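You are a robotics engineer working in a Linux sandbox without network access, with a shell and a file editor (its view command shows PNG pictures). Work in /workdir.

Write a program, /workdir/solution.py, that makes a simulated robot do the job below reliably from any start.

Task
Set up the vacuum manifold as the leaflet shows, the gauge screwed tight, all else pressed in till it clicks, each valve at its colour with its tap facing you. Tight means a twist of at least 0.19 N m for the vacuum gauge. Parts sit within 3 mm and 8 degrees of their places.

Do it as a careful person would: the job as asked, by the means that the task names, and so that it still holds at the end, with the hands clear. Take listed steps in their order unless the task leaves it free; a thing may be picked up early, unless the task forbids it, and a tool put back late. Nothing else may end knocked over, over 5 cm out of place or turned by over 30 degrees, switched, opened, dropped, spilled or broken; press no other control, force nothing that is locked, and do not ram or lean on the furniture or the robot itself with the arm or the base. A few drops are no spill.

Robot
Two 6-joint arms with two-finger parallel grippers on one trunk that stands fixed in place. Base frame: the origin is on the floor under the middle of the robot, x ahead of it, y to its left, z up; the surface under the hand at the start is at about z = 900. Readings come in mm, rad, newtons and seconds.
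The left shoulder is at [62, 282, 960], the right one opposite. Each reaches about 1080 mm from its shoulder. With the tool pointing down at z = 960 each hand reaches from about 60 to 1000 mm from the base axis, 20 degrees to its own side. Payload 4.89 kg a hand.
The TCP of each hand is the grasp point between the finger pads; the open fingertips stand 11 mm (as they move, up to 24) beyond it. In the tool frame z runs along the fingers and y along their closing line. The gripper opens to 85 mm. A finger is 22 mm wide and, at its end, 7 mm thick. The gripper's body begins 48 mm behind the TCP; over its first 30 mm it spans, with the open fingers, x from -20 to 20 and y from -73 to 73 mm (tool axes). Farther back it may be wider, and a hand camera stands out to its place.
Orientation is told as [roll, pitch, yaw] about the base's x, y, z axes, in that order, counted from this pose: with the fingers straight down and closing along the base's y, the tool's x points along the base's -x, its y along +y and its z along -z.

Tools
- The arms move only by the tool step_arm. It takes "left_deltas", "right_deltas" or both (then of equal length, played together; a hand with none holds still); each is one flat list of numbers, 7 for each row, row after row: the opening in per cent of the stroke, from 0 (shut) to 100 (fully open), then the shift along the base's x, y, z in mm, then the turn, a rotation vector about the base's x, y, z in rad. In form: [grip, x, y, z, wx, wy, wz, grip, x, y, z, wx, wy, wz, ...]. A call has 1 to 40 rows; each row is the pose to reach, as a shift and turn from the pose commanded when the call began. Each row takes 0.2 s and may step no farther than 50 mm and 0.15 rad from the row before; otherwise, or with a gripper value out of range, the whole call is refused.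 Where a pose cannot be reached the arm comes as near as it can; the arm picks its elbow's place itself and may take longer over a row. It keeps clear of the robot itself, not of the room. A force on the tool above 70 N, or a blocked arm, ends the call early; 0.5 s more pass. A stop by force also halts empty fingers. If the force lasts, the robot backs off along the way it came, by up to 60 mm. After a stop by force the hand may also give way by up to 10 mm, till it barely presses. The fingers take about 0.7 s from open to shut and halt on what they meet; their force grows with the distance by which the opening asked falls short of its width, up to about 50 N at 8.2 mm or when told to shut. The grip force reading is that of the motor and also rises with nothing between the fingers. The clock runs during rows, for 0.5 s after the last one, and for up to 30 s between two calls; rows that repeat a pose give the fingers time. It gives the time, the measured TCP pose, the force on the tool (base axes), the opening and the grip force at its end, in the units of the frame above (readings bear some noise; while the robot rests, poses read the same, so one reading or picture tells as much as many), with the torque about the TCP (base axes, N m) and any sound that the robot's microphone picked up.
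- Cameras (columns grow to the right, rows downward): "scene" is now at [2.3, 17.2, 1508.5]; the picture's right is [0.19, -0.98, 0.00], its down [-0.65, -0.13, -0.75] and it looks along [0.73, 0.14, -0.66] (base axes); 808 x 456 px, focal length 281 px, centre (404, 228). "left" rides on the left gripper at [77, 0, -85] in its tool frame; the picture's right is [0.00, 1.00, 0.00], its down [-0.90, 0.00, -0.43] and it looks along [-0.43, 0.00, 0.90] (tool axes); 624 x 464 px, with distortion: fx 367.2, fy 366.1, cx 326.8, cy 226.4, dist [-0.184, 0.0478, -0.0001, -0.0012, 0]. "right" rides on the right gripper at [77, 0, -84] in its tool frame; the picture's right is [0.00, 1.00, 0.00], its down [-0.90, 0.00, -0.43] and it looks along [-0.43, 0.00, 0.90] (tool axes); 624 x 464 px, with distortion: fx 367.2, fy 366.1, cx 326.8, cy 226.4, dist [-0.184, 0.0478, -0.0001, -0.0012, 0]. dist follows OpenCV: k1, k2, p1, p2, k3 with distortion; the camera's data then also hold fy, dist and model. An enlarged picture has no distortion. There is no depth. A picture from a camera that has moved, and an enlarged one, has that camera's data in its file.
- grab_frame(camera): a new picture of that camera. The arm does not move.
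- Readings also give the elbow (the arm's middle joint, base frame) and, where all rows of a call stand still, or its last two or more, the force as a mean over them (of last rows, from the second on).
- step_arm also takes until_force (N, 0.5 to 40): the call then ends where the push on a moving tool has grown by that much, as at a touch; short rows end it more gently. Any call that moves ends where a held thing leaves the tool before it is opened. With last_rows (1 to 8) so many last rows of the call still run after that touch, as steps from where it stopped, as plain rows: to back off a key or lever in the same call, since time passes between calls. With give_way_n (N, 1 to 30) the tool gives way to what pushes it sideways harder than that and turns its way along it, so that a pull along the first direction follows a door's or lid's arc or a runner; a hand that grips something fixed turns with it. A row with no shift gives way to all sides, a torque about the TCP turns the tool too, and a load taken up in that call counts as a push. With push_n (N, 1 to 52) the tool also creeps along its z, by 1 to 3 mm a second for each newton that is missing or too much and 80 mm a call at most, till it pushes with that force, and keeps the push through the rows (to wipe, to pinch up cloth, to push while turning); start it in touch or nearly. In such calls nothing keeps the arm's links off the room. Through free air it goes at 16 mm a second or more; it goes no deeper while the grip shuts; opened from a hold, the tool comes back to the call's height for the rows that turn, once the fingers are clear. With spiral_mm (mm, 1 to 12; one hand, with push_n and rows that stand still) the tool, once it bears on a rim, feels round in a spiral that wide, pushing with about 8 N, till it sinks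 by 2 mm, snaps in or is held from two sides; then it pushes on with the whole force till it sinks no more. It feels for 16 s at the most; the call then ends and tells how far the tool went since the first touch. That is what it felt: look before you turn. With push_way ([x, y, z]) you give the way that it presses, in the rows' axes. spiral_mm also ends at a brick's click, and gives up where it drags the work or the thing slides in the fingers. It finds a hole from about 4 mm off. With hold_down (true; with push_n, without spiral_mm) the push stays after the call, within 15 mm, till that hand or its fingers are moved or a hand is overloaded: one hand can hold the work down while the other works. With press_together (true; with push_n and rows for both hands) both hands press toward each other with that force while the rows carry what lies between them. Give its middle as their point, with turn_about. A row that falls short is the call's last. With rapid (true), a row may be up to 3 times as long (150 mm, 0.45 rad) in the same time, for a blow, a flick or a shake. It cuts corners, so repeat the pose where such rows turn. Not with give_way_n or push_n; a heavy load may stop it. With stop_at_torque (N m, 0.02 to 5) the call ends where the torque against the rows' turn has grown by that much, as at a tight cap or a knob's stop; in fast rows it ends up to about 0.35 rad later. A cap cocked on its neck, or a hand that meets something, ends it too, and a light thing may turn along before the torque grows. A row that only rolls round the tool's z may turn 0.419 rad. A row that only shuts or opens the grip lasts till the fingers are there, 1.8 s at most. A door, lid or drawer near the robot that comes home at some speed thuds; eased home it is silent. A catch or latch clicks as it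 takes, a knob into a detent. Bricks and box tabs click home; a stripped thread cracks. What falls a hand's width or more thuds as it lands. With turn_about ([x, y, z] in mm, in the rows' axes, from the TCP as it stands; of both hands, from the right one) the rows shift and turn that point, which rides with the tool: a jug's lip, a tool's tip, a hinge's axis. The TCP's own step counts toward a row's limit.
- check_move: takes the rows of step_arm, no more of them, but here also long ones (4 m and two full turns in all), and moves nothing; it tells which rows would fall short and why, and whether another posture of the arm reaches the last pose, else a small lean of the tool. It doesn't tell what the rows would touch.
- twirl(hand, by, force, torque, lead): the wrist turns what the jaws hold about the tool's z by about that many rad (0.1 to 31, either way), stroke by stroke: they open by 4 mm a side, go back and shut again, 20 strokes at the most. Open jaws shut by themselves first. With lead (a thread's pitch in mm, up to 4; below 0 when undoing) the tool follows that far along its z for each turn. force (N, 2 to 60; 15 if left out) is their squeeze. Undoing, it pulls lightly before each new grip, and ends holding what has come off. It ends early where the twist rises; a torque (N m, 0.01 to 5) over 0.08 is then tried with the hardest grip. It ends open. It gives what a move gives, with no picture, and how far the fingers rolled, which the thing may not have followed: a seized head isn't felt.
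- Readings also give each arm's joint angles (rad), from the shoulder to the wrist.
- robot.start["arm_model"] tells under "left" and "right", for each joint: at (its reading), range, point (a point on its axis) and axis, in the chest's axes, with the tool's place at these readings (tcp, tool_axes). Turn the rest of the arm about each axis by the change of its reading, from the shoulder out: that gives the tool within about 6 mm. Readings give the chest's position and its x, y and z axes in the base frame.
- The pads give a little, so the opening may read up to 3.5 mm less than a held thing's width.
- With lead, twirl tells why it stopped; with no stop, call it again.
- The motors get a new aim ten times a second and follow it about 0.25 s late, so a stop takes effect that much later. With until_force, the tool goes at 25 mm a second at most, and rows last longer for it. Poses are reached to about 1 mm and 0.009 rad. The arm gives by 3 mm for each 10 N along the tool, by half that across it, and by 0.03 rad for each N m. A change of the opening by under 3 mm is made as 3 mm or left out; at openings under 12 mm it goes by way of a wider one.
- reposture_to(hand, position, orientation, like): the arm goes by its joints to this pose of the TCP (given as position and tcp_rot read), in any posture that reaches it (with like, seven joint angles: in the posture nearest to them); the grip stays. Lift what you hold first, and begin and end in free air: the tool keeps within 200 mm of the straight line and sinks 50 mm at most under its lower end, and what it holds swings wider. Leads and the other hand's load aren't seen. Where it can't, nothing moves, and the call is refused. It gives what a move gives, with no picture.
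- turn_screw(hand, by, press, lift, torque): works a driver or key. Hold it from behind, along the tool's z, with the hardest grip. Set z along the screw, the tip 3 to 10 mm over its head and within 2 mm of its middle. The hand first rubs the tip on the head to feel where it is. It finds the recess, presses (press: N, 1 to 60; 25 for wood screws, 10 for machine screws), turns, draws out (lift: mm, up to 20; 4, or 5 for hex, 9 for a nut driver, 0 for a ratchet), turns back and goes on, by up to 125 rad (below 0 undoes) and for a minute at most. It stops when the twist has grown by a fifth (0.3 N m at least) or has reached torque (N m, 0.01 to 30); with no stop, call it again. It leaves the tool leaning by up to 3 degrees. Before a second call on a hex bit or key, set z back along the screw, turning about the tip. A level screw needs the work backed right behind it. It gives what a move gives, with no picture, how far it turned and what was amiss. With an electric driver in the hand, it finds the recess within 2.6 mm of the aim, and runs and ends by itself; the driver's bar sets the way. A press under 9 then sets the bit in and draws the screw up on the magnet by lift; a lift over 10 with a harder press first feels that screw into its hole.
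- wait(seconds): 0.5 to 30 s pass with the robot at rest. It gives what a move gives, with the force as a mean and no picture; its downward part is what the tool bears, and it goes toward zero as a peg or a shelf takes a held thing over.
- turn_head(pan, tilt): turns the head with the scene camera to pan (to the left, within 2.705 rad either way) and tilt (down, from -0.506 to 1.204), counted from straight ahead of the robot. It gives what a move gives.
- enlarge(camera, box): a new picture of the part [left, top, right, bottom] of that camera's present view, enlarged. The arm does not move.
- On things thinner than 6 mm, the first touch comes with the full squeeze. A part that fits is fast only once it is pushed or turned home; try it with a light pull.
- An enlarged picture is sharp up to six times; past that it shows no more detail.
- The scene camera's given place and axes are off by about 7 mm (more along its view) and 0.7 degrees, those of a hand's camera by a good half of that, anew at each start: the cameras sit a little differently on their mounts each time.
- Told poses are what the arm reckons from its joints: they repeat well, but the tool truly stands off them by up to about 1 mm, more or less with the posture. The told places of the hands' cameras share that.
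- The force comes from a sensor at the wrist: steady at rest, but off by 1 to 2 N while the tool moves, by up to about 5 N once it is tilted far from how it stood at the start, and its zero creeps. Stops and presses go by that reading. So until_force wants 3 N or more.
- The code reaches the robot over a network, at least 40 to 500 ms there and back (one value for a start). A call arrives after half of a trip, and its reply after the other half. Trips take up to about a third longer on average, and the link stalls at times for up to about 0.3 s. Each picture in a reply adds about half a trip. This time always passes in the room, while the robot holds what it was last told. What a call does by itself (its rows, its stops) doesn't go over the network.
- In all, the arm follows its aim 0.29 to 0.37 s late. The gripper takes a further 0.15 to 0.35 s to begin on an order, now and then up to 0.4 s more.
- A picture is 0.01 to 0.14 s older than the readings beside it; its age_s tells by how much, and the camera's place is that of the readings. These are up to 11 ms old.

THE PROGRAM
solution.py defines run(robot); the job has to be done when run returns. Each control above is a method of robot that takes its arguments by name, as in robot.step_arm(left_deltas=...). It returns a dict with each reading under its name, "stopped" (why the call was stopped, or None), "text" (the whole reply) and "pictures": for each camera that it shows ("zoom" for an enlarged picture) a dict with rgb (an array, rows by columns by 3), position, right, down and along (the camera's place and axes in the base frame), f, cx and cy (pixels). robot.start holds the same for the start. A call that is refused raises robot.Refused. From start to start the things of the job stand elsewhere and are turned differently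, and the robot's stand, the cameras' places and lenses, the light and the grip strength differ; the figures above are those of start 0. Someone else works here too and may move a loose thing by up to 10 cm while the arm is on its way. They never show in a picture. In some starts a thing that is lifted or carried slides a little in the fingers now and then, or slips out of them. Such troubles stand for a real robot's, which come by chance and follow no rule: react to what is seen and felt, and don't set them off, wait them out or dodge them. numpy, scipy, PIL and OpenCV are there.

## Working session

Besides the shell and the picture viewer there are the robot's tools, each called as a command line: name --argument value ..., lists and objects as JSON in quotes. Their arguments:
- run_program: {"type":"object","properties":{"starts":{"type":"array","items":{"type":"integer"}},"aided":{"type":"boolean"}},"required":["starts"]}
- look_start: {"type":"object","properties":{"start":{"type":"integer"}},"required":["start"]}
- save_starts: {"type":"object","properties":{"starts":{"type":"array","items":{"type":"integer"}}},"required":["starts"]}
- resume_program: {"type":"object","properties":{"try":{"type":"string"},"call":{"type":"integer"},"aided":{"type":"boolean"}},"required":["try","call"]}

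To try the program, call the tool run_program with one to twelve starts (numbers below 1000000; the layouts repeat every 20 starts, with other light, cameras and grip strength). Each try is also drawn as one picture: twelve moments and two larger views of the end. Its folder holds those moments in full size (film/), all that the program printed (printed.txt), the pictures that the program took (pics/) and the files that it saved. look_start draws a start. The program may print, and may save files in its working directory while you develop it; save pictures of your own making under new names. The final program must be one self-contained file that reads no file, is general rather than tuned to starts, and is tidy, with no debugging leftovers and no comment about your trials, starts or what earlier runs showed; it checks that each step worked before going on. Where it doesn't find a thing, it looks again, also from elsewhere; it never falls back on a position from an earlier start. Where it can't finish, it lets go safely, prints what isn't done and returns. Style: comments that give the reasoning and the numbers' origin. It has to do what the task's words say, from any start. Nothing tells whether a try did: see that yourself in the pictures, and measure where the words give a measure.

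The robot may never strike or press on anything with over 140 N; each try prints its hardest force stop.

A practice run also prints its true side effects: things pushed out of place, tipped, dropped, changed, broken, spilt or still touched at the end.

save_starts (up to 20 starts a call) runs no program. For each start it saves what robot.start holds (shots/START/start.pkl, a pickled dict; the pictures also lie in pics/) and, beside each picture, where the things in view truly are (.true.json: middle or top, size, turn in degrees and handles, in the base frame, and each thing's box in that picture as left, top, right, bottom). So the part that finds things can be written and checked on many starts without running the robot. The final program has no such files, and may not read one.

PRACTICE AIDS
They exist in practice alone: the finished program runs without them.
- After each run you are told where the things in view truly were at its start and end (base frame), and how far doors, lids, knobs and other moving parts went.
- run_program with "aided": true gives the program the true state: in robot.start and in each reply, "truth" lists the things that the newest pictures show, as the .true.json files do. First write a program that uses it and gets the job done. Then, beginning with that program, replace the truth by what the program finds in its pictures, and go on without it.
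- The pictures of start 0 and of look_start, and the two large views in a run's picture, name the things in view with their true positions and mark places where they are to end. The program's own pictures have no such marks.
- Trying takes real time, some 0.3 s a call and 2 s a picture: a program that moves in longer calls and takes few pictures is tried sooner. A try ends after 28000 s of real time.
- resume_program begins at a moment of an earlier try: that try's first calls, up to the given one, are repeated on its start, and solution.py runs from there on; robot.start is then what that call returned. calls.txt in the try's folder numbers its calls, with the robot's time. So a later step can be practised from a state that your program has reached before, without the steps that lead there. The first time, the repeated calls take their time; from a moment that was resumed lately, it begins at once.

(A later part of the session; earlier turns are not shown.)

```bash
cd /workdir && wc -l src/*.py && cat dev/sub.py dev/build.py && cat src/10_geom.py src/20_shapes.py
```

```text
  100 src/10_geom.py
  183 src/20_shapes.py
  167 src/25_things.py
  247 src/30_view.py
  218 src/40_arm.py
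  203 src/50_bench.py
  135 src/60_plan.py
  287 src/70_scout.py
  378 src/80_job.py
 1918 total
def sub(p,a,b):
    p='/workdir/src/'+p if '/' not in p else p
    s=open(p).read(); assert s.count(a)==1,(p,a[:60],s.count(a)); open(p,'w').write(s.replace(a,b))
def cut(p,a,b,new):
    p='/workdir/src/'+p; s=open(p).read(); i=s.index(a); j=s.index(b,i) if b else len(s); open(p,'w').write(s[:i]+new+s[j:])
T='25_things.py'; B='50_bench.py'; V='30_view.py'; S='70_scout.py'; J='80_job.py'; A='40_arm.py'; P='60_plan.py'
import glob,sys
# python3 dev/build.py [extra files]: src/*.py (+ extras) -> solution.py
parts=[open(f).read().strip('\n') for f in sorted(glob.glob('/workdir/src/*.py'))+sys.argv[1:]]
open('/workdir/solution.py','w').write('\n\n\n'.join(parts)+'\n')
import collections
import contextlib
import functools
import itertools
import math
import re

import cv2
import numpy as np
from scipy.spatial.transform import Rotation

# ---------------------------------------------------------------------------
# Geometry.  A pose is a 4 x 4 matrix; lengths are mm, angles rad.
# ---------------------------------------------------------------------------
X, Y, Z = np.eye(3)
DOWN = np.diag([-1.0, 1.0, -1.0])  # the tool's axes at roll = pitch = yaw = 0


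def vec(*values):
    return np.array(values, float)


def norm(v):
    return np.linalg.norm(v, axis=-1)


def unit(v):
    return v / np.maximum(norm(v), 1e-9)[..., None]


def rot(v):
    """Rotation matrix of a rotation vector."""
    return cv2.Rodrigues(np.array(v, float))[0]


def rotvec(R):
    return Rotation.from_matrix(R).as_rotvec()


def angle(a, b):
    return math.acos(np.clip(unit(a) @ unit(b), -1.0, 1.0))


def wrap(a):
    return (a + math.pi) % (2 * math.pi) - math.pi


def heading(v):
    return math.atan2(v[1], v[0])


def pose(R=np.eye(3), p=(0, 0, 0)):
    T = np.eye(4)
    T[:3, :3], T[:3, 3] = R, p
    return T


def shift(*p):
    return pose(p=np.ravel(p))


def turn(v):
    return pose(rot(v))


def inv(T):
    return pose(T[:3, :3].T, -T[:3, :3].T @ T[:3, 3])


def apply(T, points):
    return np.asarray(points, float) @ T[:3, :3].T + T[:3, 3]


def step6(x):
    """The small pose change with shift x[:3] and rotation vector x[3:6]."""
    return pose(rot(x[3:6]), x[:3])


def nudged(T, x):
    """T shifted by x[:3] and turned by x[3:6] about its own origin, in the outer axes."""
    return pose(rot(x[3:6]) @ T[:3, :3], T[:3, 3] + x[:3])


def axes_from(z, x):
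    """Axes with this z, and x as near to the given one as it can be."""
    z = unit(z)
    x = unit(x - z * (x @ z))
    return np.stack([x, np.cross(z, x), z], 1)


def spread(a, b, gap):
    """Evenly spaced values inside a..b, about `gap` apart."""
    n = max(1, round(abs(b - a) / gap))
    return a + (b - a) * (np.arange(n) + 0.5) / n


def grid(reach, gap):
    """Shifts `gap` apart, up to `reach` (one value for each axis) either way."""
    steps = [gap * np.arange(-round(r / gap), round(r / gap) + 1) for r in reach]
    return np.stack(np.meshgrid(*steps), -1).reshape(-1, 3)
# ---------------------------------------------------------------------------
# Shapes.  Each gives the edges that it shows to an eye (points and their
# tangents), and tells which lines of sight it blocks.  Those with a colour
# also have a `core`: points at which a picture should show that colour.
# ---------------------------------------------------------------------------
SKIN = 0.2  # solids are shrunk by this, so that they don't hide their own edges


def slab(start, way, low, high):
    """Interval of t in which start + t * way lies between low and high."""
    way = np.where(np.abs(way) < 1e-9, 1e-9, way)
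    a, b = (low - start) / way, (high - start) / way
    return np.minimum(a, b), np.maximum(a, b)


def between(a, b, gap):
    return a + spread(0, 1, gap / max(norm(b - a), 1e-6))[:, None] * (b - a)


class Line:
    """A straight edge."""
    colour = None

    def __init__(self, a, b):
        self.a, self.b = vec(*a), vec(*b)

    def edges(self, eye, gap):
        points = between(self.a, self.b, gap)
        return points, np.tile(unit(self.b - self.a), (len(points), 1))


class Ring(Line):
    """A circle on a face: a hole's rim or a printed dot."""

    def __init__(self, centre, radius, colour=None, axis=Z):
        self.centre, self.radius, self.colour = vec(*centre), radius, colour
        self.u, self.v = np.roll(axis, 1), np.roll(axis, 2)
        self.core = self.centre + 0.6 * radius * np.array([self.u, self.v, -self.u, -self.v])

    def edges(self, eye, gap):
        a = spread(0, 2 * math.pi, min(gap / self.radius, 0.5))[:, None]
        out = np.cos(a) * self.u + np.sin(a) * self.v
        return self.centre + self.radius * out, np.cos(a) * self.v - np.sin(a) * self.u


class Patch(Line):
    """Points of a surface that has a colour and no edges."""

    def __init__(self, points, colour):
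        self.core, self.colour = np.array(points, float), colour

    def edges(self, eye, gap):
        return join([])


class Rod:
    """A cylinder or cone from `low` to `high` along an axis through `at`.  `rims` are
    the ends that show an edge; `clear` is how deep one can see into its side."""

    def __init__(self, low, high, radius, top_radius=None, colour=None, axis=Z, at=(0, 0, 0),
                 rims=(0, 1), clear=SKIN):
        self.low, self.high, self.axis, self.at, self.clear = low, high, axis, vec(*at), clear
        self.radii, self.colour = (radius, top_radius or radius), colour
        self.ends = [Ring(self.at + h * axis, r, axis=axis) for h, r in zip((low, high), self.radii)]
        self.rims = [self.ends[i] for i in rims]
        # Off the axis, as a highlight may run along the middle.
        self.core = np.concatenate([between(a, b, 4) for a, b in zip(*(end.core for end in self.ends))])

    def edges(self, eye, gap):
        found = [ring.edges(eye, gap) for ring in self.rims]
        (r0, r1), length = self.radii, self.high - self.low
        height = (eye - self.at) @ self.axis
        out = eye - self.at - height * self.axis
        # The outline runs where the line of sight grazes the side.
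        cos = (r0 + (r1 - r0) * (height - self.low) / length) / max(norm(out), 1e-6)
        if abs(cos) < 0.9:
            out = unit(out)
            across = math.sqrt(1 - cos * cos) * np.cross(self.axis, out)
            for side in (cos * out + across, cos * out - across):
                found.append(Line(self.ends[0].centre + r0 * side,
                                  self.ends[1].centre + r1 * side).edges(eye, gap))
        return join(found)

    def blocks(self, points, eye):
        start, way = points - self.at, eye - points
        h, dh = start @ self.axis, way @ self.axis
        t0, t1 = slab(h, dh, self.low + SKIN, self.high - SKIN)
        a = np.maximum((way * way).sum(1) - dh * dh, 1e-9)
        b = (start * way).sum(1) - h * dh
        c = (start * start).sum(1) - h * h - (min(self.radii) - self.clear) ** 2
        root = np.sqrt(np.maximum(b * b - a * c, 0))
        return np.maximum(np.maximum(t0, (-b - root) / a), 0) < np.minimum(t1, (-b + root) / a)

    def hull(self, gap):
        return np.concatenate([ring.edges(None, gap)[0] for ring in self.ends])

    def distance(self, points):
        h = (points - self.at) @ self.axis
        out = np.stack([norm(points - self.at - h[..., None] * self.axis) - max(self.radii),
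                        np.maximum(self.low - h, h - self.high)], -1)
        return norm(np.maximum(out, 0)) + np.minimum(out.max(-1), 0)


class Block:
    """A box between two corners, with its edges rounded off by `bevel`."""

    def __init__(self, low, high, bevel=0.0, colour=None, drawn=True):
        self.low, self.high = np.minimum(low, high) * 1.0, np.maximum(low, high) * 1.0
        self.bevel, self.colour, self.drawn = bevel, colour, drawn
        inset = (self.high - self.low).min() / 2
        self.core = between(self.low + inset, self.high - inset, 0.9 * inset)

    def edges(self, eye, gap):
        found = []
        low, high = self.low + self.bevel, self.high - self.bevel
        for k, si, sj in itertools.product(range(3 * self.drawn), (-1, 1), (-1, 1)):
            i, j = (k + 1) % 3, (k + 2) % 3
            a = low.copy()
            a[i], a[j] = high[i] if si > 0 else low[i], high[j] if sj > 0 else low[j]
            facing_i, facing_j = si * (eye[i] - a[i]), sj * (eye[j] - a[j])
            if facing_i * facing_j < 0:  # on the outline: graze the rounding
                graze = self.bevel / math.hypot(facing_i, facing_j)
                a[i] += si * graze * abs(facing_j)
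                a[j] += sj * graze * abs(facing_i)
            elif self.bevel or facing_i < 0:  # a rounded crease is too soft to place
                continue
            b = a.copy()
            b[k] = high[k]
            found.append(Line(a, b).edges(eye, gap))
        return join(found)

    def blocks(self, points, eye):
        inset = SKIN + 0.3 * self.bevel
        t0, t1 = slab(points, eye - points, self.low + inset, self.high - inset)
        return np.maximum(t0.max(1), 0) < np.minimum(t1.min(1), 1)

    def hull(self, gap):
        corners = np.array(list(itertools.product(*zip(self.low, self.high))))
        return np.concatenate([corners] + [between(a, b, gap) for a, b in
                                           itertools.combinations(corners, 2) if (a != b).sum() == 1])

    def distance(self, points):
        out = np.maximum(self.low - points, points - self.high)
        return norm(np.maximum(out, 0)) + np.minimum(out.max(-1), 0)


def join(pieces):
    pieces = pieces or [(np.zeros((0, 3)), np.zeros((0, 3)))]
    return tuple(np.concatenate(column) for column in zip(*pieces))


def solids(shapes):
    return [shape for shape in shapes if not isinstance(shape, Line)]


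def hull(shapes, gap):
    """Points along the edges of these shapes."""
    return np.concatenate([shape.hull(gap) for shape in solids(shapes)])


def hidden(shapes, points, eye):
    covered = np.zeros(len(points), bool)
    for shape in solids(shapes):
        covered |= shape.blocks(points, eye)
    return covered


def outline(shapes, eye, gap):
    """The edges of these shapes that an eye (in their frame) can see."""
    points, tangents = join([shape.edges(eye, gap) for shape in shapes])
    seen = ~hidden(shapes, points, eye)
    return points[seen], tangents[seen]


def patches(shapes, eye):
    """For each colour, the points at which an eye should see it."""
    found = {}
    for colour in dict.fromkeys(shape.colour for shape in shapes if shape.colour):
        points = np.concatenate([shape.core for shape in shapes if shape.colour == colour])
        found[colour] = points[~hidden([s for s in shapes if s.colour != colour], points, eye)]
    return found
```

```bash
cd /workdir && cat src/25_things.py src/30_view.py
```

```text
# ---------------------------------------------------------------------------
# The things of the job.  Sizes come from fitting these shapes to close-ups.
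# ---------------------------------------------------------------------------
# The leaflet's order of the ports, from the end away from the gauge.
PORT_COLOURS = ("red", "yellow", "black", "green", "blue", "black")

# Manifold: the origin is the middle of the row of ports, at their tops; x points
# away from the side with the dots, which is the side that faces the robot.
PORTS = [vec(0, 100 - 40 * i, 0) for i in range(6)]
BOSS = vec(0, -149, 0)
MANIFOLD_HEIGHT = 60
MANIFOLD = ([Rod(-12, 0, 7.5, at=p, rims=(1,)) for p in PORTS] + [Ring(p, 4.56) for p in PORTS]
            + [Ring(p + (-21, 0, -11.8), 6.45, c) for p, c in zip(PORTS, PORT_COLOURS)]
            + [Rod(-12, 0, 10.4, at=BOSS, rims=(1,)), Ring(BOSS, 6.66)])

# A way to take a part: the point between the pads and their closing line (None for
# any line across the axis), the width there, a cost against better ways, and where
# on the pads the point may lie: off their middle, and up from their ends.
Hold = collections.namedtuple("Hold", "point line width cost offsets depths",
                              defaults=(0.0, (0, -3.5, 3.5, -7, 7), (5.5, 4.0, 2.5, 1.0)))
# The pinch of a lying part's tip.  The pads' edge stays 2.3 mm from the shoulder: four
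# times the error with which camera and arm together place it.
TIP_PINCH = Hold((0, 0, -5), None, 5.6, 0.0, (8.3,))
BY_TIP = TIP_PINCH._replace(cost=1.5, offsets=(-8.3, 8.3))  # the same, either way round


class Part:
    """A kind of part.  Its origin is at its shoulder, with z up; the tip (or the
    gauge's thread) reaches 9 mm below that."""

    def __init__(self, name, shapes, length, width, bite, signs, mark, pinch, holds, rests, least, sure):
        self.name, self.shapes, self.length = name, shapes, length
        self.width, self.bite = width, bite  # held round its top: the width, and how far down
        self.signs = signs  # for each telling colour, the least and most that shows, in mm2
        self.mark = mark  # about the middle of what has those colours
        self.pinch, self.holds = pinch, holds  # a hold that leaves its top free, and any others
        self.rests = rests  # the ways it may lie or stand
        # The agreement that counts as a find, and one that no wrong pose of it reaches.
        self.least, self.sure = least, sure
        self.grain = max(1.2, width / 20)  # mm between the poses that a search tries
        self.hull = hull(shapes, 3)
        self.trunk = max((s for s in shapes if isinstance(s, Rod)), key=lambda rod: rod.high - rod.low)

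    def foot(self, T):
        """Height of its lowest point."""
        return apply(T, self.hull)[:, 2].min()

    def middle(self, T):
        return apply(T, (0, 0, (self.length - TIP) / 2))


TIP = 9
YAWS = np.radians(np.arange(0, 360, 15))
# The round bodies feel twelve-sided: pads that shut on them roll them to these lines.
FLATS = [rot(yaw * Z) @ X for yaw in YAWS[1::2]]


def lying(rolls, tilts):
    return [rot(yaw * Z) @ rot(math.radians(90 - tilt) * Y) @ rot(math.radians(90 + roll) * Z)
            for yaw in YAWS for roll in rolls for tilt in tilts]


def tip(colour):
    return Rod(-TIP, 0, 2.66, 2.97, colour, rims=(0,))


def valve(colour):
    """The tap points along x.  Lying flat, a valve rests on one end of the handle,
    with the tap 15 degrees above level; on a rim it takes other rolls and tilts."""
    shapes = [tip("white"), Rod(0, 32, 7, colour="white"), Ring((0, 0, 32), 4.65),
              Rod(-9, -5.5, 4.8, colour=colour, axis=X, at=(0, 0, 11), rims=(0,)),
              Rod(5.5, 12, 4.8, colour=colour, axis=X, at=(0, 0, 11), rims=()),
              Block((12, -11, 7.5), (18, 11, 14.5), 1.0, colour)]
    holds = [Hold((0, 0, 28.5), None, 14), Hold((0, 0, 11.5), Z, 41, 1.0),
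             Hold((4.5, 0, 11), X, 27, 1.5), BY_TIP]
    # The handle's upper end stands out even where the body is hemmed in.
    holds += [Hold((15, y, 11), Z, 7, 2.0, depths=(2.5, 1.0, 0.0)) for y in (-8, 8)]
    rests = lying((-10, 15, 50, 90, 130, 165, 190), (0, -18, 18)) + [rot(yaw * Z) for yaw in YAWS]
    return Part(f"{colour} valve", shapes, length=32, width=14, bite=13, signs={colour: (30, 900)},
                mark=vec(13, 0, 11), pinch=TIP_PINCH, holds=holds, rests=rests, least=0.42, sure=0.65)


VALVES = {colour: valve(colour) for colour in PORT_COLOURS if colour != "black"}
ON_END = [np.eye(3), DOWN]
STOPPER = Part(
    "stopper", [tip("black"), Rod(0, 16, 6.9, colour="black"), Rod(16, 18, 6.9, 5.5, rims=(1,))],
    length=18, width=13.8, bite=11, signs={"black": (30, 900)}, mark=vec(0, 0, 7), pinch=TIP_PINCH,
    holds=[Hold((0, 0, 8), None, 13.8), Hold((0, 0, 4.5), Z, 27, 1.0), BY_TIP]
    # Corner to corner: the pads' friction holds it up to 35 degrees askew.
    + [Hold((1.3 * side, 0, 4.5), rot(side * skew * Y) @ Z, width, 1.0 + 2 * skew)
       for side in (-1, 1) for skew, width in ((0.3, 28.1), (0.6, 26.8))],
    rests=lying((0,), (0, -20, 20)) + ON_END, least=0.42, sure=0.58)
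# Clear plastic, through which the two edges of its filter show.  The thin lip round
# its mouth is seen, but the pads shut on the tube as if it weren't there.
COLUMN = Part(
    "column", [tip(None), Rod(0, 5, 6, 9.5, rims=(0,)), Rod(5, 60, 9.5, rims=(0,), clear=2),
               Ring((0, 0, 12), 8.3), Ring((0, 0, 16), 8.3),
               Ring((0, 0, 58), 11.2), Ring((0, 0, 60), 11.2), Ring((0, 0, 60), 8.3)],
    length=60, width=18.4, bite=22, signs={"mauve": (12, 400)}, mark=vec(0, 0, 14),
    pinch=Hold((0, 0, 14), None, 18.4),
    holds=[Hold((0, 0, z), None, 18.4, 0.01 * abs(z - 32)) for z in (12, 32, 54)],
    rests=lying((0,), (0, -25, 25, 45, 65)) + ON_END, least=0.35, sure=0.5)
# Toppled, it rests on the rims of its thread and case, 41 degrees above level, or on its side.
GAUGE = Part(
    "gauge", [Rod(-TIP, 0, 4.85, rims=(0,)), Rod(0, 11.8, 8.5, rims=(0,)), Rod(11.8, 33.6, 23.5, clear=1.5),
              Ring((0, 0, 33.8), 21.2, "white"), Patch(Ring((0, 0, 11.8), 18).edges(None, 8)[0], "dark"),
              Patch(Ring((0, 0, 23), 22.3).edges(None, 8)[0], "dark")],
    length=34, width=47.6, bite=18, signs={"white": (800, 2600), "black": (350, 4000)}, mark=vec(0, 0, 23),
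    pinch=Hold((0, 0, -2), None, 18, 0.0, (0,)), holds=[Hold((0, 0, 24), None, 47.6)],
    rests=lying((15,), (0, 41)) + ON_END, least=0.42, sure=0.6)
KIT = {GAUGE: 1, STOPPER: 2, COLUMN: 4, **dict.fromkeys(VALVES.values(), 1)}  # how many of each


def frame(*corners, inset=0.0):
    """Lines round a polygon, each ending `inset` short of its corners."""
    corners = np.array(corners, float)
    return [Line(a + inset * unit(b - a), b - inset * unit(b - a))
            for a, b in zip(corners, np.roll(corners, 1, 0))]


# What is only in the way.  The origins of these lie on the tray's floor, but the
# leaflet's: it is an A3 board that leans back by 30 degrees from its lower right corner.
TRAY_FLOOR = 4  # above the bench


def tray_border(out):
    x, y = 150 + out, 420 + out
    return frame((x, y, 4), (x, -y, 4), (-x, -y, 4), (-x, y, 4), inset=18)


# The colours on either side tell the rim's outer edge from its inner one.
TRAY = tray_border(0) + [Patch(outline(tray_border(out), None, 30)[0], colour)
                         for out, colour in ((-4, "tray"), (4, "white"))]
HOLDER = ([Block((-55, -75, 0), (55, 75, 16))]
          + [Ring((x, y, 16), 3.4) for x in (-35, 35) for y in (-55, 0, 55)])
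RACK = [Block((-55, -80, 0), (55, 80, 34))]
RACKED_AT = {COLUMN: 13, GAUGE: 34}  # heights of their shoulders in the rack
LEAFLET = frame((0, 0, 0), (0, 420, 0), (150, 420, 260), (150, 0, 260))


def fingertips(width):
    """How far the fingertips stand beyond the TCP: each finger swings on a 57.5 mm
    link, which stands 37 mm out and 44 mm ahead when the hand is open."""
    return 11 + math.sqrt(57.5 ** 2 - (37 - (STROKE - width) / 2) ** 2) - 44


def pads(width):
    """The edges of the two pads that the hand's camera sees best (tool frame)."""
    end, lines = fingertips(width), []
    for side in (-1, 1):
        for a, b in (((-11, 0, -34), (-11, 0, -5)), ((11, 6.6, -35), (11, 6.6, -5)),
                     ((10.4, .7, -2.6), (10.4, 5.6, -2.6)), ((11, 2.2, -37.4), (11, 6.2, -37.4))):
            lines.append(Line(*[(x, side * (width / 2 + y), end + z) for x, y, z in (a, b)]))
    return lines


def fingers(width):
    """Boxes round both fingers: pad, its back, and the two links above it."""
    end, inner = fingertips(width), width / 2
    return [Block((-x, side * y0, z0), (x, side * y1, z1)) for side in (-1, 1)
            for x, y0, y1, z0, z1 in ((11, inner, inner + 7, end - 38, end),
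                                      (7.5, inner + 7, inner + 15, end - 38, end - 6),
                                      (14, inner + 3, inner + 31, end - 62, end - 36),
                                      (20, 0, max(64, inner + 31), -90, min(end - 62, -45)))]


WRIST = [Rod(-142, -70, 37.5), Block((40, -22, -125), (100, 22, -72))]  # body and camera


# ---------------------------------------------------------------------------
# Pictures, and fitting shapes to their edges.
# ---------------------------------------------------------------------------
# Brightness and two colour differences; the colour ones count more, as they
# mark a part's border but not a shadow's.
CHANNELS = np.array([[0.33, 0.34, 0.33], [1.0, 0.0, -1.0], [-0.6, 1.2, -0.6]], np.float32)


# Bounds on log(red / green), log(blue / green) and brightness, with the bench's
# white as 1.  They lie half way between the things' measured colours.
COLOURS = {
    "red": ((0.55, 9), (-0.6, 0.5), (0.1, 9)),
    "yellow": ((-0.05, 0.5), (-9, -0.6), (0.1, 9)),
    "green": ((-9, -0.4), (-9, -0.2), (0.05, 9)),
    "blue": ((-9, -0.15), (0.4, 9), (0.15, 9)),
    "black": ((-0.14, 0.2), (-0.2, 0.13), (-9, 0.42)),
    "dark": ((-0.24, 0.2), (-0.2, 0.2), (-9, 0.42)),  # glossy black, which mirrors the tray
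    "white": ((-0.15, 0.2), (-0.3, 0.12), (0.45, 9)),
    "mauve": ((-0.2, 0.3), (-0.1, 0.35), (0.25, 9)),
    "tray": ((-0.45, -0.13), (0.09, 0.36), (0.15, 0.8)),
}


def colour_map(rgb, colour):
    """How well (0 to 1) pixels, divided by the bench's white, show a colour."""
    r, g, b = np.moveaxis(np.log(rgb + 0.02), -1, 0)  # 0.02 keeps dark grain out
    # Seen through plastic, mauve is so faint that only its lack of green tells it.
    match = np.clip((r + b - 2 * g) / 0.09, 0, 1) if colour == "mauve" else 1.0
    for value, (low, high) in zip((r - g, b - g, rgb.max(-1)), COLOURS[colour]):
        match = match * np.clip(0.5 + np.minimum(value - low, high - value) / 0.1, 0, 1)
    return match


def bench_white(rgb):
    """The colour of the bench top: the bright part of a picture that is full of it."""
    pixels = rgb[::4, ::4].reshape(-1, 3).astype(np.float32)
    order = np.argsort(pixels.sum(1))
    return np.median(pixels[order[len(order) * 6 // 10:len(order) * 9 // 10]], 0)


class View:
    """An undistorted picture with its camera's pose, and the bench's colour in it."""

    def __init__(self, picture, camera, white):
        self.camera, self.white = camera, white
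        self.f = picture["f"]
        self.centre = vec(picture["cx"], picture["cy"]) - 0.5  # pixel middles
        self.rgb = cv2.GaussianBlur(picture["rgb"].astype(np.float32), (0, 0), 0.8)
        self.size = vec(*self.rgb.shape[1::-1])
        self.screens = []  # (pose, shapes) of what may hide things
        self.tool = None  # the pose of the hand that took it

    def pixels(self, points):
        """Pixels of points in the camera's frame."""
        return self.centre + self.f * points[..., :2] / np.maximum(points[..., 2:], 1.0)

    def project(self, points):
        return self.pixels(apply(inv(self.camera), points))

    def ray(self, pixels):
        flat = (np.asarray(pixels, float) - self.centre) / self.f
        return np.concatenate([flat, np.ones_like(flat[..., :1])], -1) @ self.camera[:3, :3].T

    def at_height(self, pixels, z):
        ray, eye = self.ray(pixels), self.camera[:3, 3]
        return eye + ray * (z - eye[2]) / np.minimum(ray[..., 2:], -1e-3)

    def shows(self, points, margin=3):
        """Which points (camera frame) lie in the picture with nothing in front."""
        pixels = self.pixels(points)
        seen = ((pixels > margin) & (pixels < self.size - margin)).all(1) & (points[:, 2] > 20)
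        for place, shapes in self.screens:
            back = inv(place) @ self.camera
            seen &= ~hidden(shapes, apply(back, points), back[:3, 3])
        return seen

    def colours(self, pixels):
        flat = pixels.reshape(-1, pixels.shape[-2], 2).astype(np.float32)
        values = cv2.remap(self.rgb, flat, None, cv2.INTER_LINEAR, borderMode=cv2.BORDER_REPLICATE)
        return values.reshape(pixels.shape[:-1] + (3,))

    def blobs(self, colour, z, smallest, largest):
        """Middles (pixels) of the patches of a colour whose area in mm2, if they lie at
        height z, is in this range; the largest first."""
        mask = (colour_map(self.rgb / self.white, colour) > 0.5).astype(np.uint8)
        _, _, stats, middles = cv2.connectedComponentsWithStats(mask)
        depth = apply(inv(self.camera), self.at_height(middles, z))[:, 2]
        areas = stats[:, cv2.CC_STAT_AREA] * (depth / self.f) ** 2
        return [middles[i] for i in np.argsort(-areas) if i and smallest < areas[i] < largest]


def match_edges(view, shapes, place, reach, gap):
    """Search across each visible edge of the shapes (posed in the camera's frame)
    for the picture's edge, up to `reach` mm away.  Gives the model points, the
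    edge normals, the pixels found, the edges' strength (0 to 1) and mm per pixel."""
    points, tangents = outline(shapes, inv(place)[:3, 3], gap)
    seen = view.shows(apply(place, points))
    points, tangents = points[seen], tangents[seen]
    if len(points) < 4:
        return None
    local = apply(place, points)
    pixels = view.pixels(local)
    along = unit(view.pixels(apply(place, points + 0.1 * tangents)) - pixels)
    normals = along[:, ::-1] * (1, -1)
    scale = np.median(local[:, 2]) / view.f
    span = max(reach / scale, 2.5)
    stride = max(1.0, span / 12)
    offsets = stride * np.arange(-math.ceil(span / stride) - 2, math.ceil(span / stride) + 3)
    line = pixels[:, None] + normals[:, None] * offsets[:, None]
    # Three parallel profiles: their mean has less grain, and their difference
    # gives away edges that cross the model's instead of following it.
    side = along[:, None] * 1.5 * stride
    left, middle, right = (view.colours(line + k * side) @ CHANNELS.T for k in (-1, 0, 1))
    profile = (left + middle + right) / 3
    light = profile[..., 0].mean(1, keepdims=True) + 25
    across = norm(profile[:, 2:] - profile[:, :-2]) / light
    crossing = norm(right - left)[:, 1:-1] / light / 1.5
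    inner = across[:, 1:-1]
    clean = np.maximum(inner - crossing[:, 1:-1], 0)
    strength = clean ** 2 / (clean ** 2 + 0.05 ** 2)
    peaks = (inner >= across[:, :-2]) & (inner >= across[:, 2:])
    merit = peaks * strength * clean ** 0.3 * np.exp(-(offsets[2:-2] / span) ** 2)
    rows, best = np.arange(len(points)), merit.argmax(1)
    a, b, c = (across[rows, best + k] for k in range(3))
    fine = np.clip(0.5 * (a - c) / np.minimum(a - 2 * b + c, -1e-6), -0.5, 0.5)
    found = pixels + normals * (offsets[best + 2] + fine * stride)[:, None]
    return points, normals, found, (strength * peaks)[rows, best], scale


def fit(sights, start, prior, reaches, gap=1.2):
    """Adjust parameters till the models' edges lie on the pictures' edges.

    sights: (view, shapes, function from parameters to pose in the camera's frame).
    prior: function from parameters to residuals in standard deviations.
    Gives the parameters and, for each sight, the share of edges that match."""
    x, tiny = np.array(start, float), 1e-4
    for reach in reaches:
        trials = [x] + list(x + tiny * np.eye(len(x)))
        columns, weights, tolerances = [], [], []
        for view, shapes, place in sights:
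            match = match_edges(view, shapes, place(x), reach, gap)
            if match:
                points, normals, found, strength, scale = match
                columns.append([((view.pixels(apply(place(t), points)) - found) * normals).sum(1)
                                * scale for t in trials])
                # Errors of neighbouring edge points aren't independent; 0.15 mm plus
                # half a pixel each gives the priors their due.
                weights.append(strength / (0.15 + 0.5 * scale) ** 2)
                tolerances.append(np.full(len(points), max(0.3 * reach, 0.6 * scale)))
        if not columns:
            break
        errors, weight, tolerance = (np.concatenate(v, -1) for v in (columns, weights, tolerances))
        beliefs = np.array([prior(t) for t in trials])
        J, K = (errors[1:] - errors[0]).T / tiny, (beliefs[1:] - beliefs[0]).T / tiny
        change = np.zeros(len(x))
        for _ in range(4):  # reweighting drops the edges that belong to something else
            w = weight / (1 + ((errors[0] + J @ change) / tolerance) ** 2) ** 2
            change = -np.linalg.solve(J.T @ (J * w[:, None]) + K.T @ K + 1e-3 * np.eye(len(x)),
                                      J.T @ (w * errors[0]) + K.T @ beliefs[0])
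        x = x + change
    return x, [agreement(view, shapes, place(x), gap) for view, shapes, place in sights]


def agreement(view, shapes, place, gap=1.2):
    """Share of the model's visible edges that have a picture edge right at them, less
    where the colours are wrong.  True fits give 0.5 to 0.9, false ones up to 0.3."""
    match = match_edges(view, shapes, place, 0.6, gap)
    if not match:
        return 0.0
    points, normals, found, strength, scale = match
    miss = ((view.pixels(apply(place, points)) - found) * normals).sum(1) * scale
    paint = [colour_map(view.colours(view.pixels(points)) / view.white, colour).mean()
             for colour, points in painted(view, shapes, place)]
    return float(np.mean(strength * np.exp(-(miss / (0.25 + 0.7 * scale)) ** 2))
                 * (0.25 + 0.75 * np.mean(paint or 1)))


def painted(view, shapes, place, margin=3):
    """Each colour that should show, with its points in the camera's frame."""
    for colour, points in patches(shapes, inv(place)[:3, 3]).items():
        points = apply(place, points)
        points = points[view.shows(points, margin)]
        if len(points):
            yield colour, points


def refine(view, shapes, guess, slack, reach, gap=1.0, belief=lambda T: []):
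    """How well shapes fit a view at their best pose near a guess, and that pose.
    `slack` is how far off the guess may be: three shifts and three turns.
    `belief` gives more that is known of a pose, in standard deviations."""
    x, scores = fit([(view, shapes, lambda x: inv(view.camera) @ nudged(guess, x))], np.zeros(6),
                    lambda x: np.r_[x / slack, belief(nudged(guess, x))],
                    np.geomspace(reach, 0.5, 7), gap)
    return scores[0], nudged(guess, x)


def best_of(results):
    return max(results, key=lambda result: result[0], default=(0.0, None))


def edge_maps(image):
    """For eight directions, how clear an edge (0 to 1) runs across each pixel."""
    channels = image @ CHANNELS.T
    light = cv2.blur(channels[..., 0], (7, 7)) + 25
    gx, gy = (cv2.Sobel(channels, cv2.CV_32F, *order) / 4 for order in ((1, 0), (0, 1)))
    maps = []
    for a in np.arange(8) * math.pi / 8:
        cos, sin = math.cos(a), math.sin(a)
        clean = np.maximum(norm(cos * gx + sin * gy) - 1.5 * norm(cos * gy - sin * gx), 0) / light
        maps.append(clean ** 2 / (clean ** 2 + 0.08 ** 2))
    return np.array(maps)


def search(view, shapes, poses, shifts, tolerance, gap=None):
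    """Try each pose with each shift.  Gives (score, pose) for each pose's best
    shift, best first.  Edges count when they are within about `tolerance` mm."""
    eye = inv(view.camera)
    depth = np.median([apply(eye, T[:3, 3])[2] for T in poses])
    shrink = min(1.0, depth / view.f / tolerance)
    small = cv2.resize(view.rgb, None, fx=shrink, fy=shrink, interpolation=cv2.INTER_AREA)
    colours = list(dict.fromkeys(shape.colour for shape in shapes if shape.colour))
    maps = list(edge_maps(small)) + [colour_map(small / view.white, c) for c in colours]
    maps = np.pad(np.array(maps), ((0, 0), (1, 1), (1, 1)))  # nothing counts outside the picture
    moves, ranked = (shifts @ eye[:3, :3].T).astype(np.float32), []

    def mean(layers, points):
        pixels = (view.pixels(points.astype(np.float32) + moves[:, None]) + 0.5) * shrink + 1
        u, v = (np.clip(pixels[..., k], 0, maps.shape[2 - k] - 1).astype(int) for k in (0, 1))
        return maps[layers, v, u].mean(1)

    for T in poses:
        place = eye @ T
        points, tangents = outline(shapes, inv(place)[:3, 3], gap or 1.5 * tolerance)
        seen = view.shows(apply(place, points), margin=-1e6)
        if seen.sum() < 6:
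            continue
        points, tangents = apply(place, points[seen]), tangents[seen] @ place[:3, :3].T
        along = view.pixels(points + 0.1 * tangents) - view.pixels(points)
        directions = np.round(np.arctan2(along[:, 0], -along[:, 1]) * 8 / math.pi).astype(int) % 8
        paint = [mean(8 + colours.index(c), p) for c, p in painted(view, shapes, place, -1e6)]
        score = mean(directions, points) * (0.25 + 0.75 * np.mean(paint or [1], 0))
        ranked.append((float(score.max()), shift(shifts[score.argmax()]) @ T))
    return sorted(ranked, key=lambda entry: -entry[0])
```

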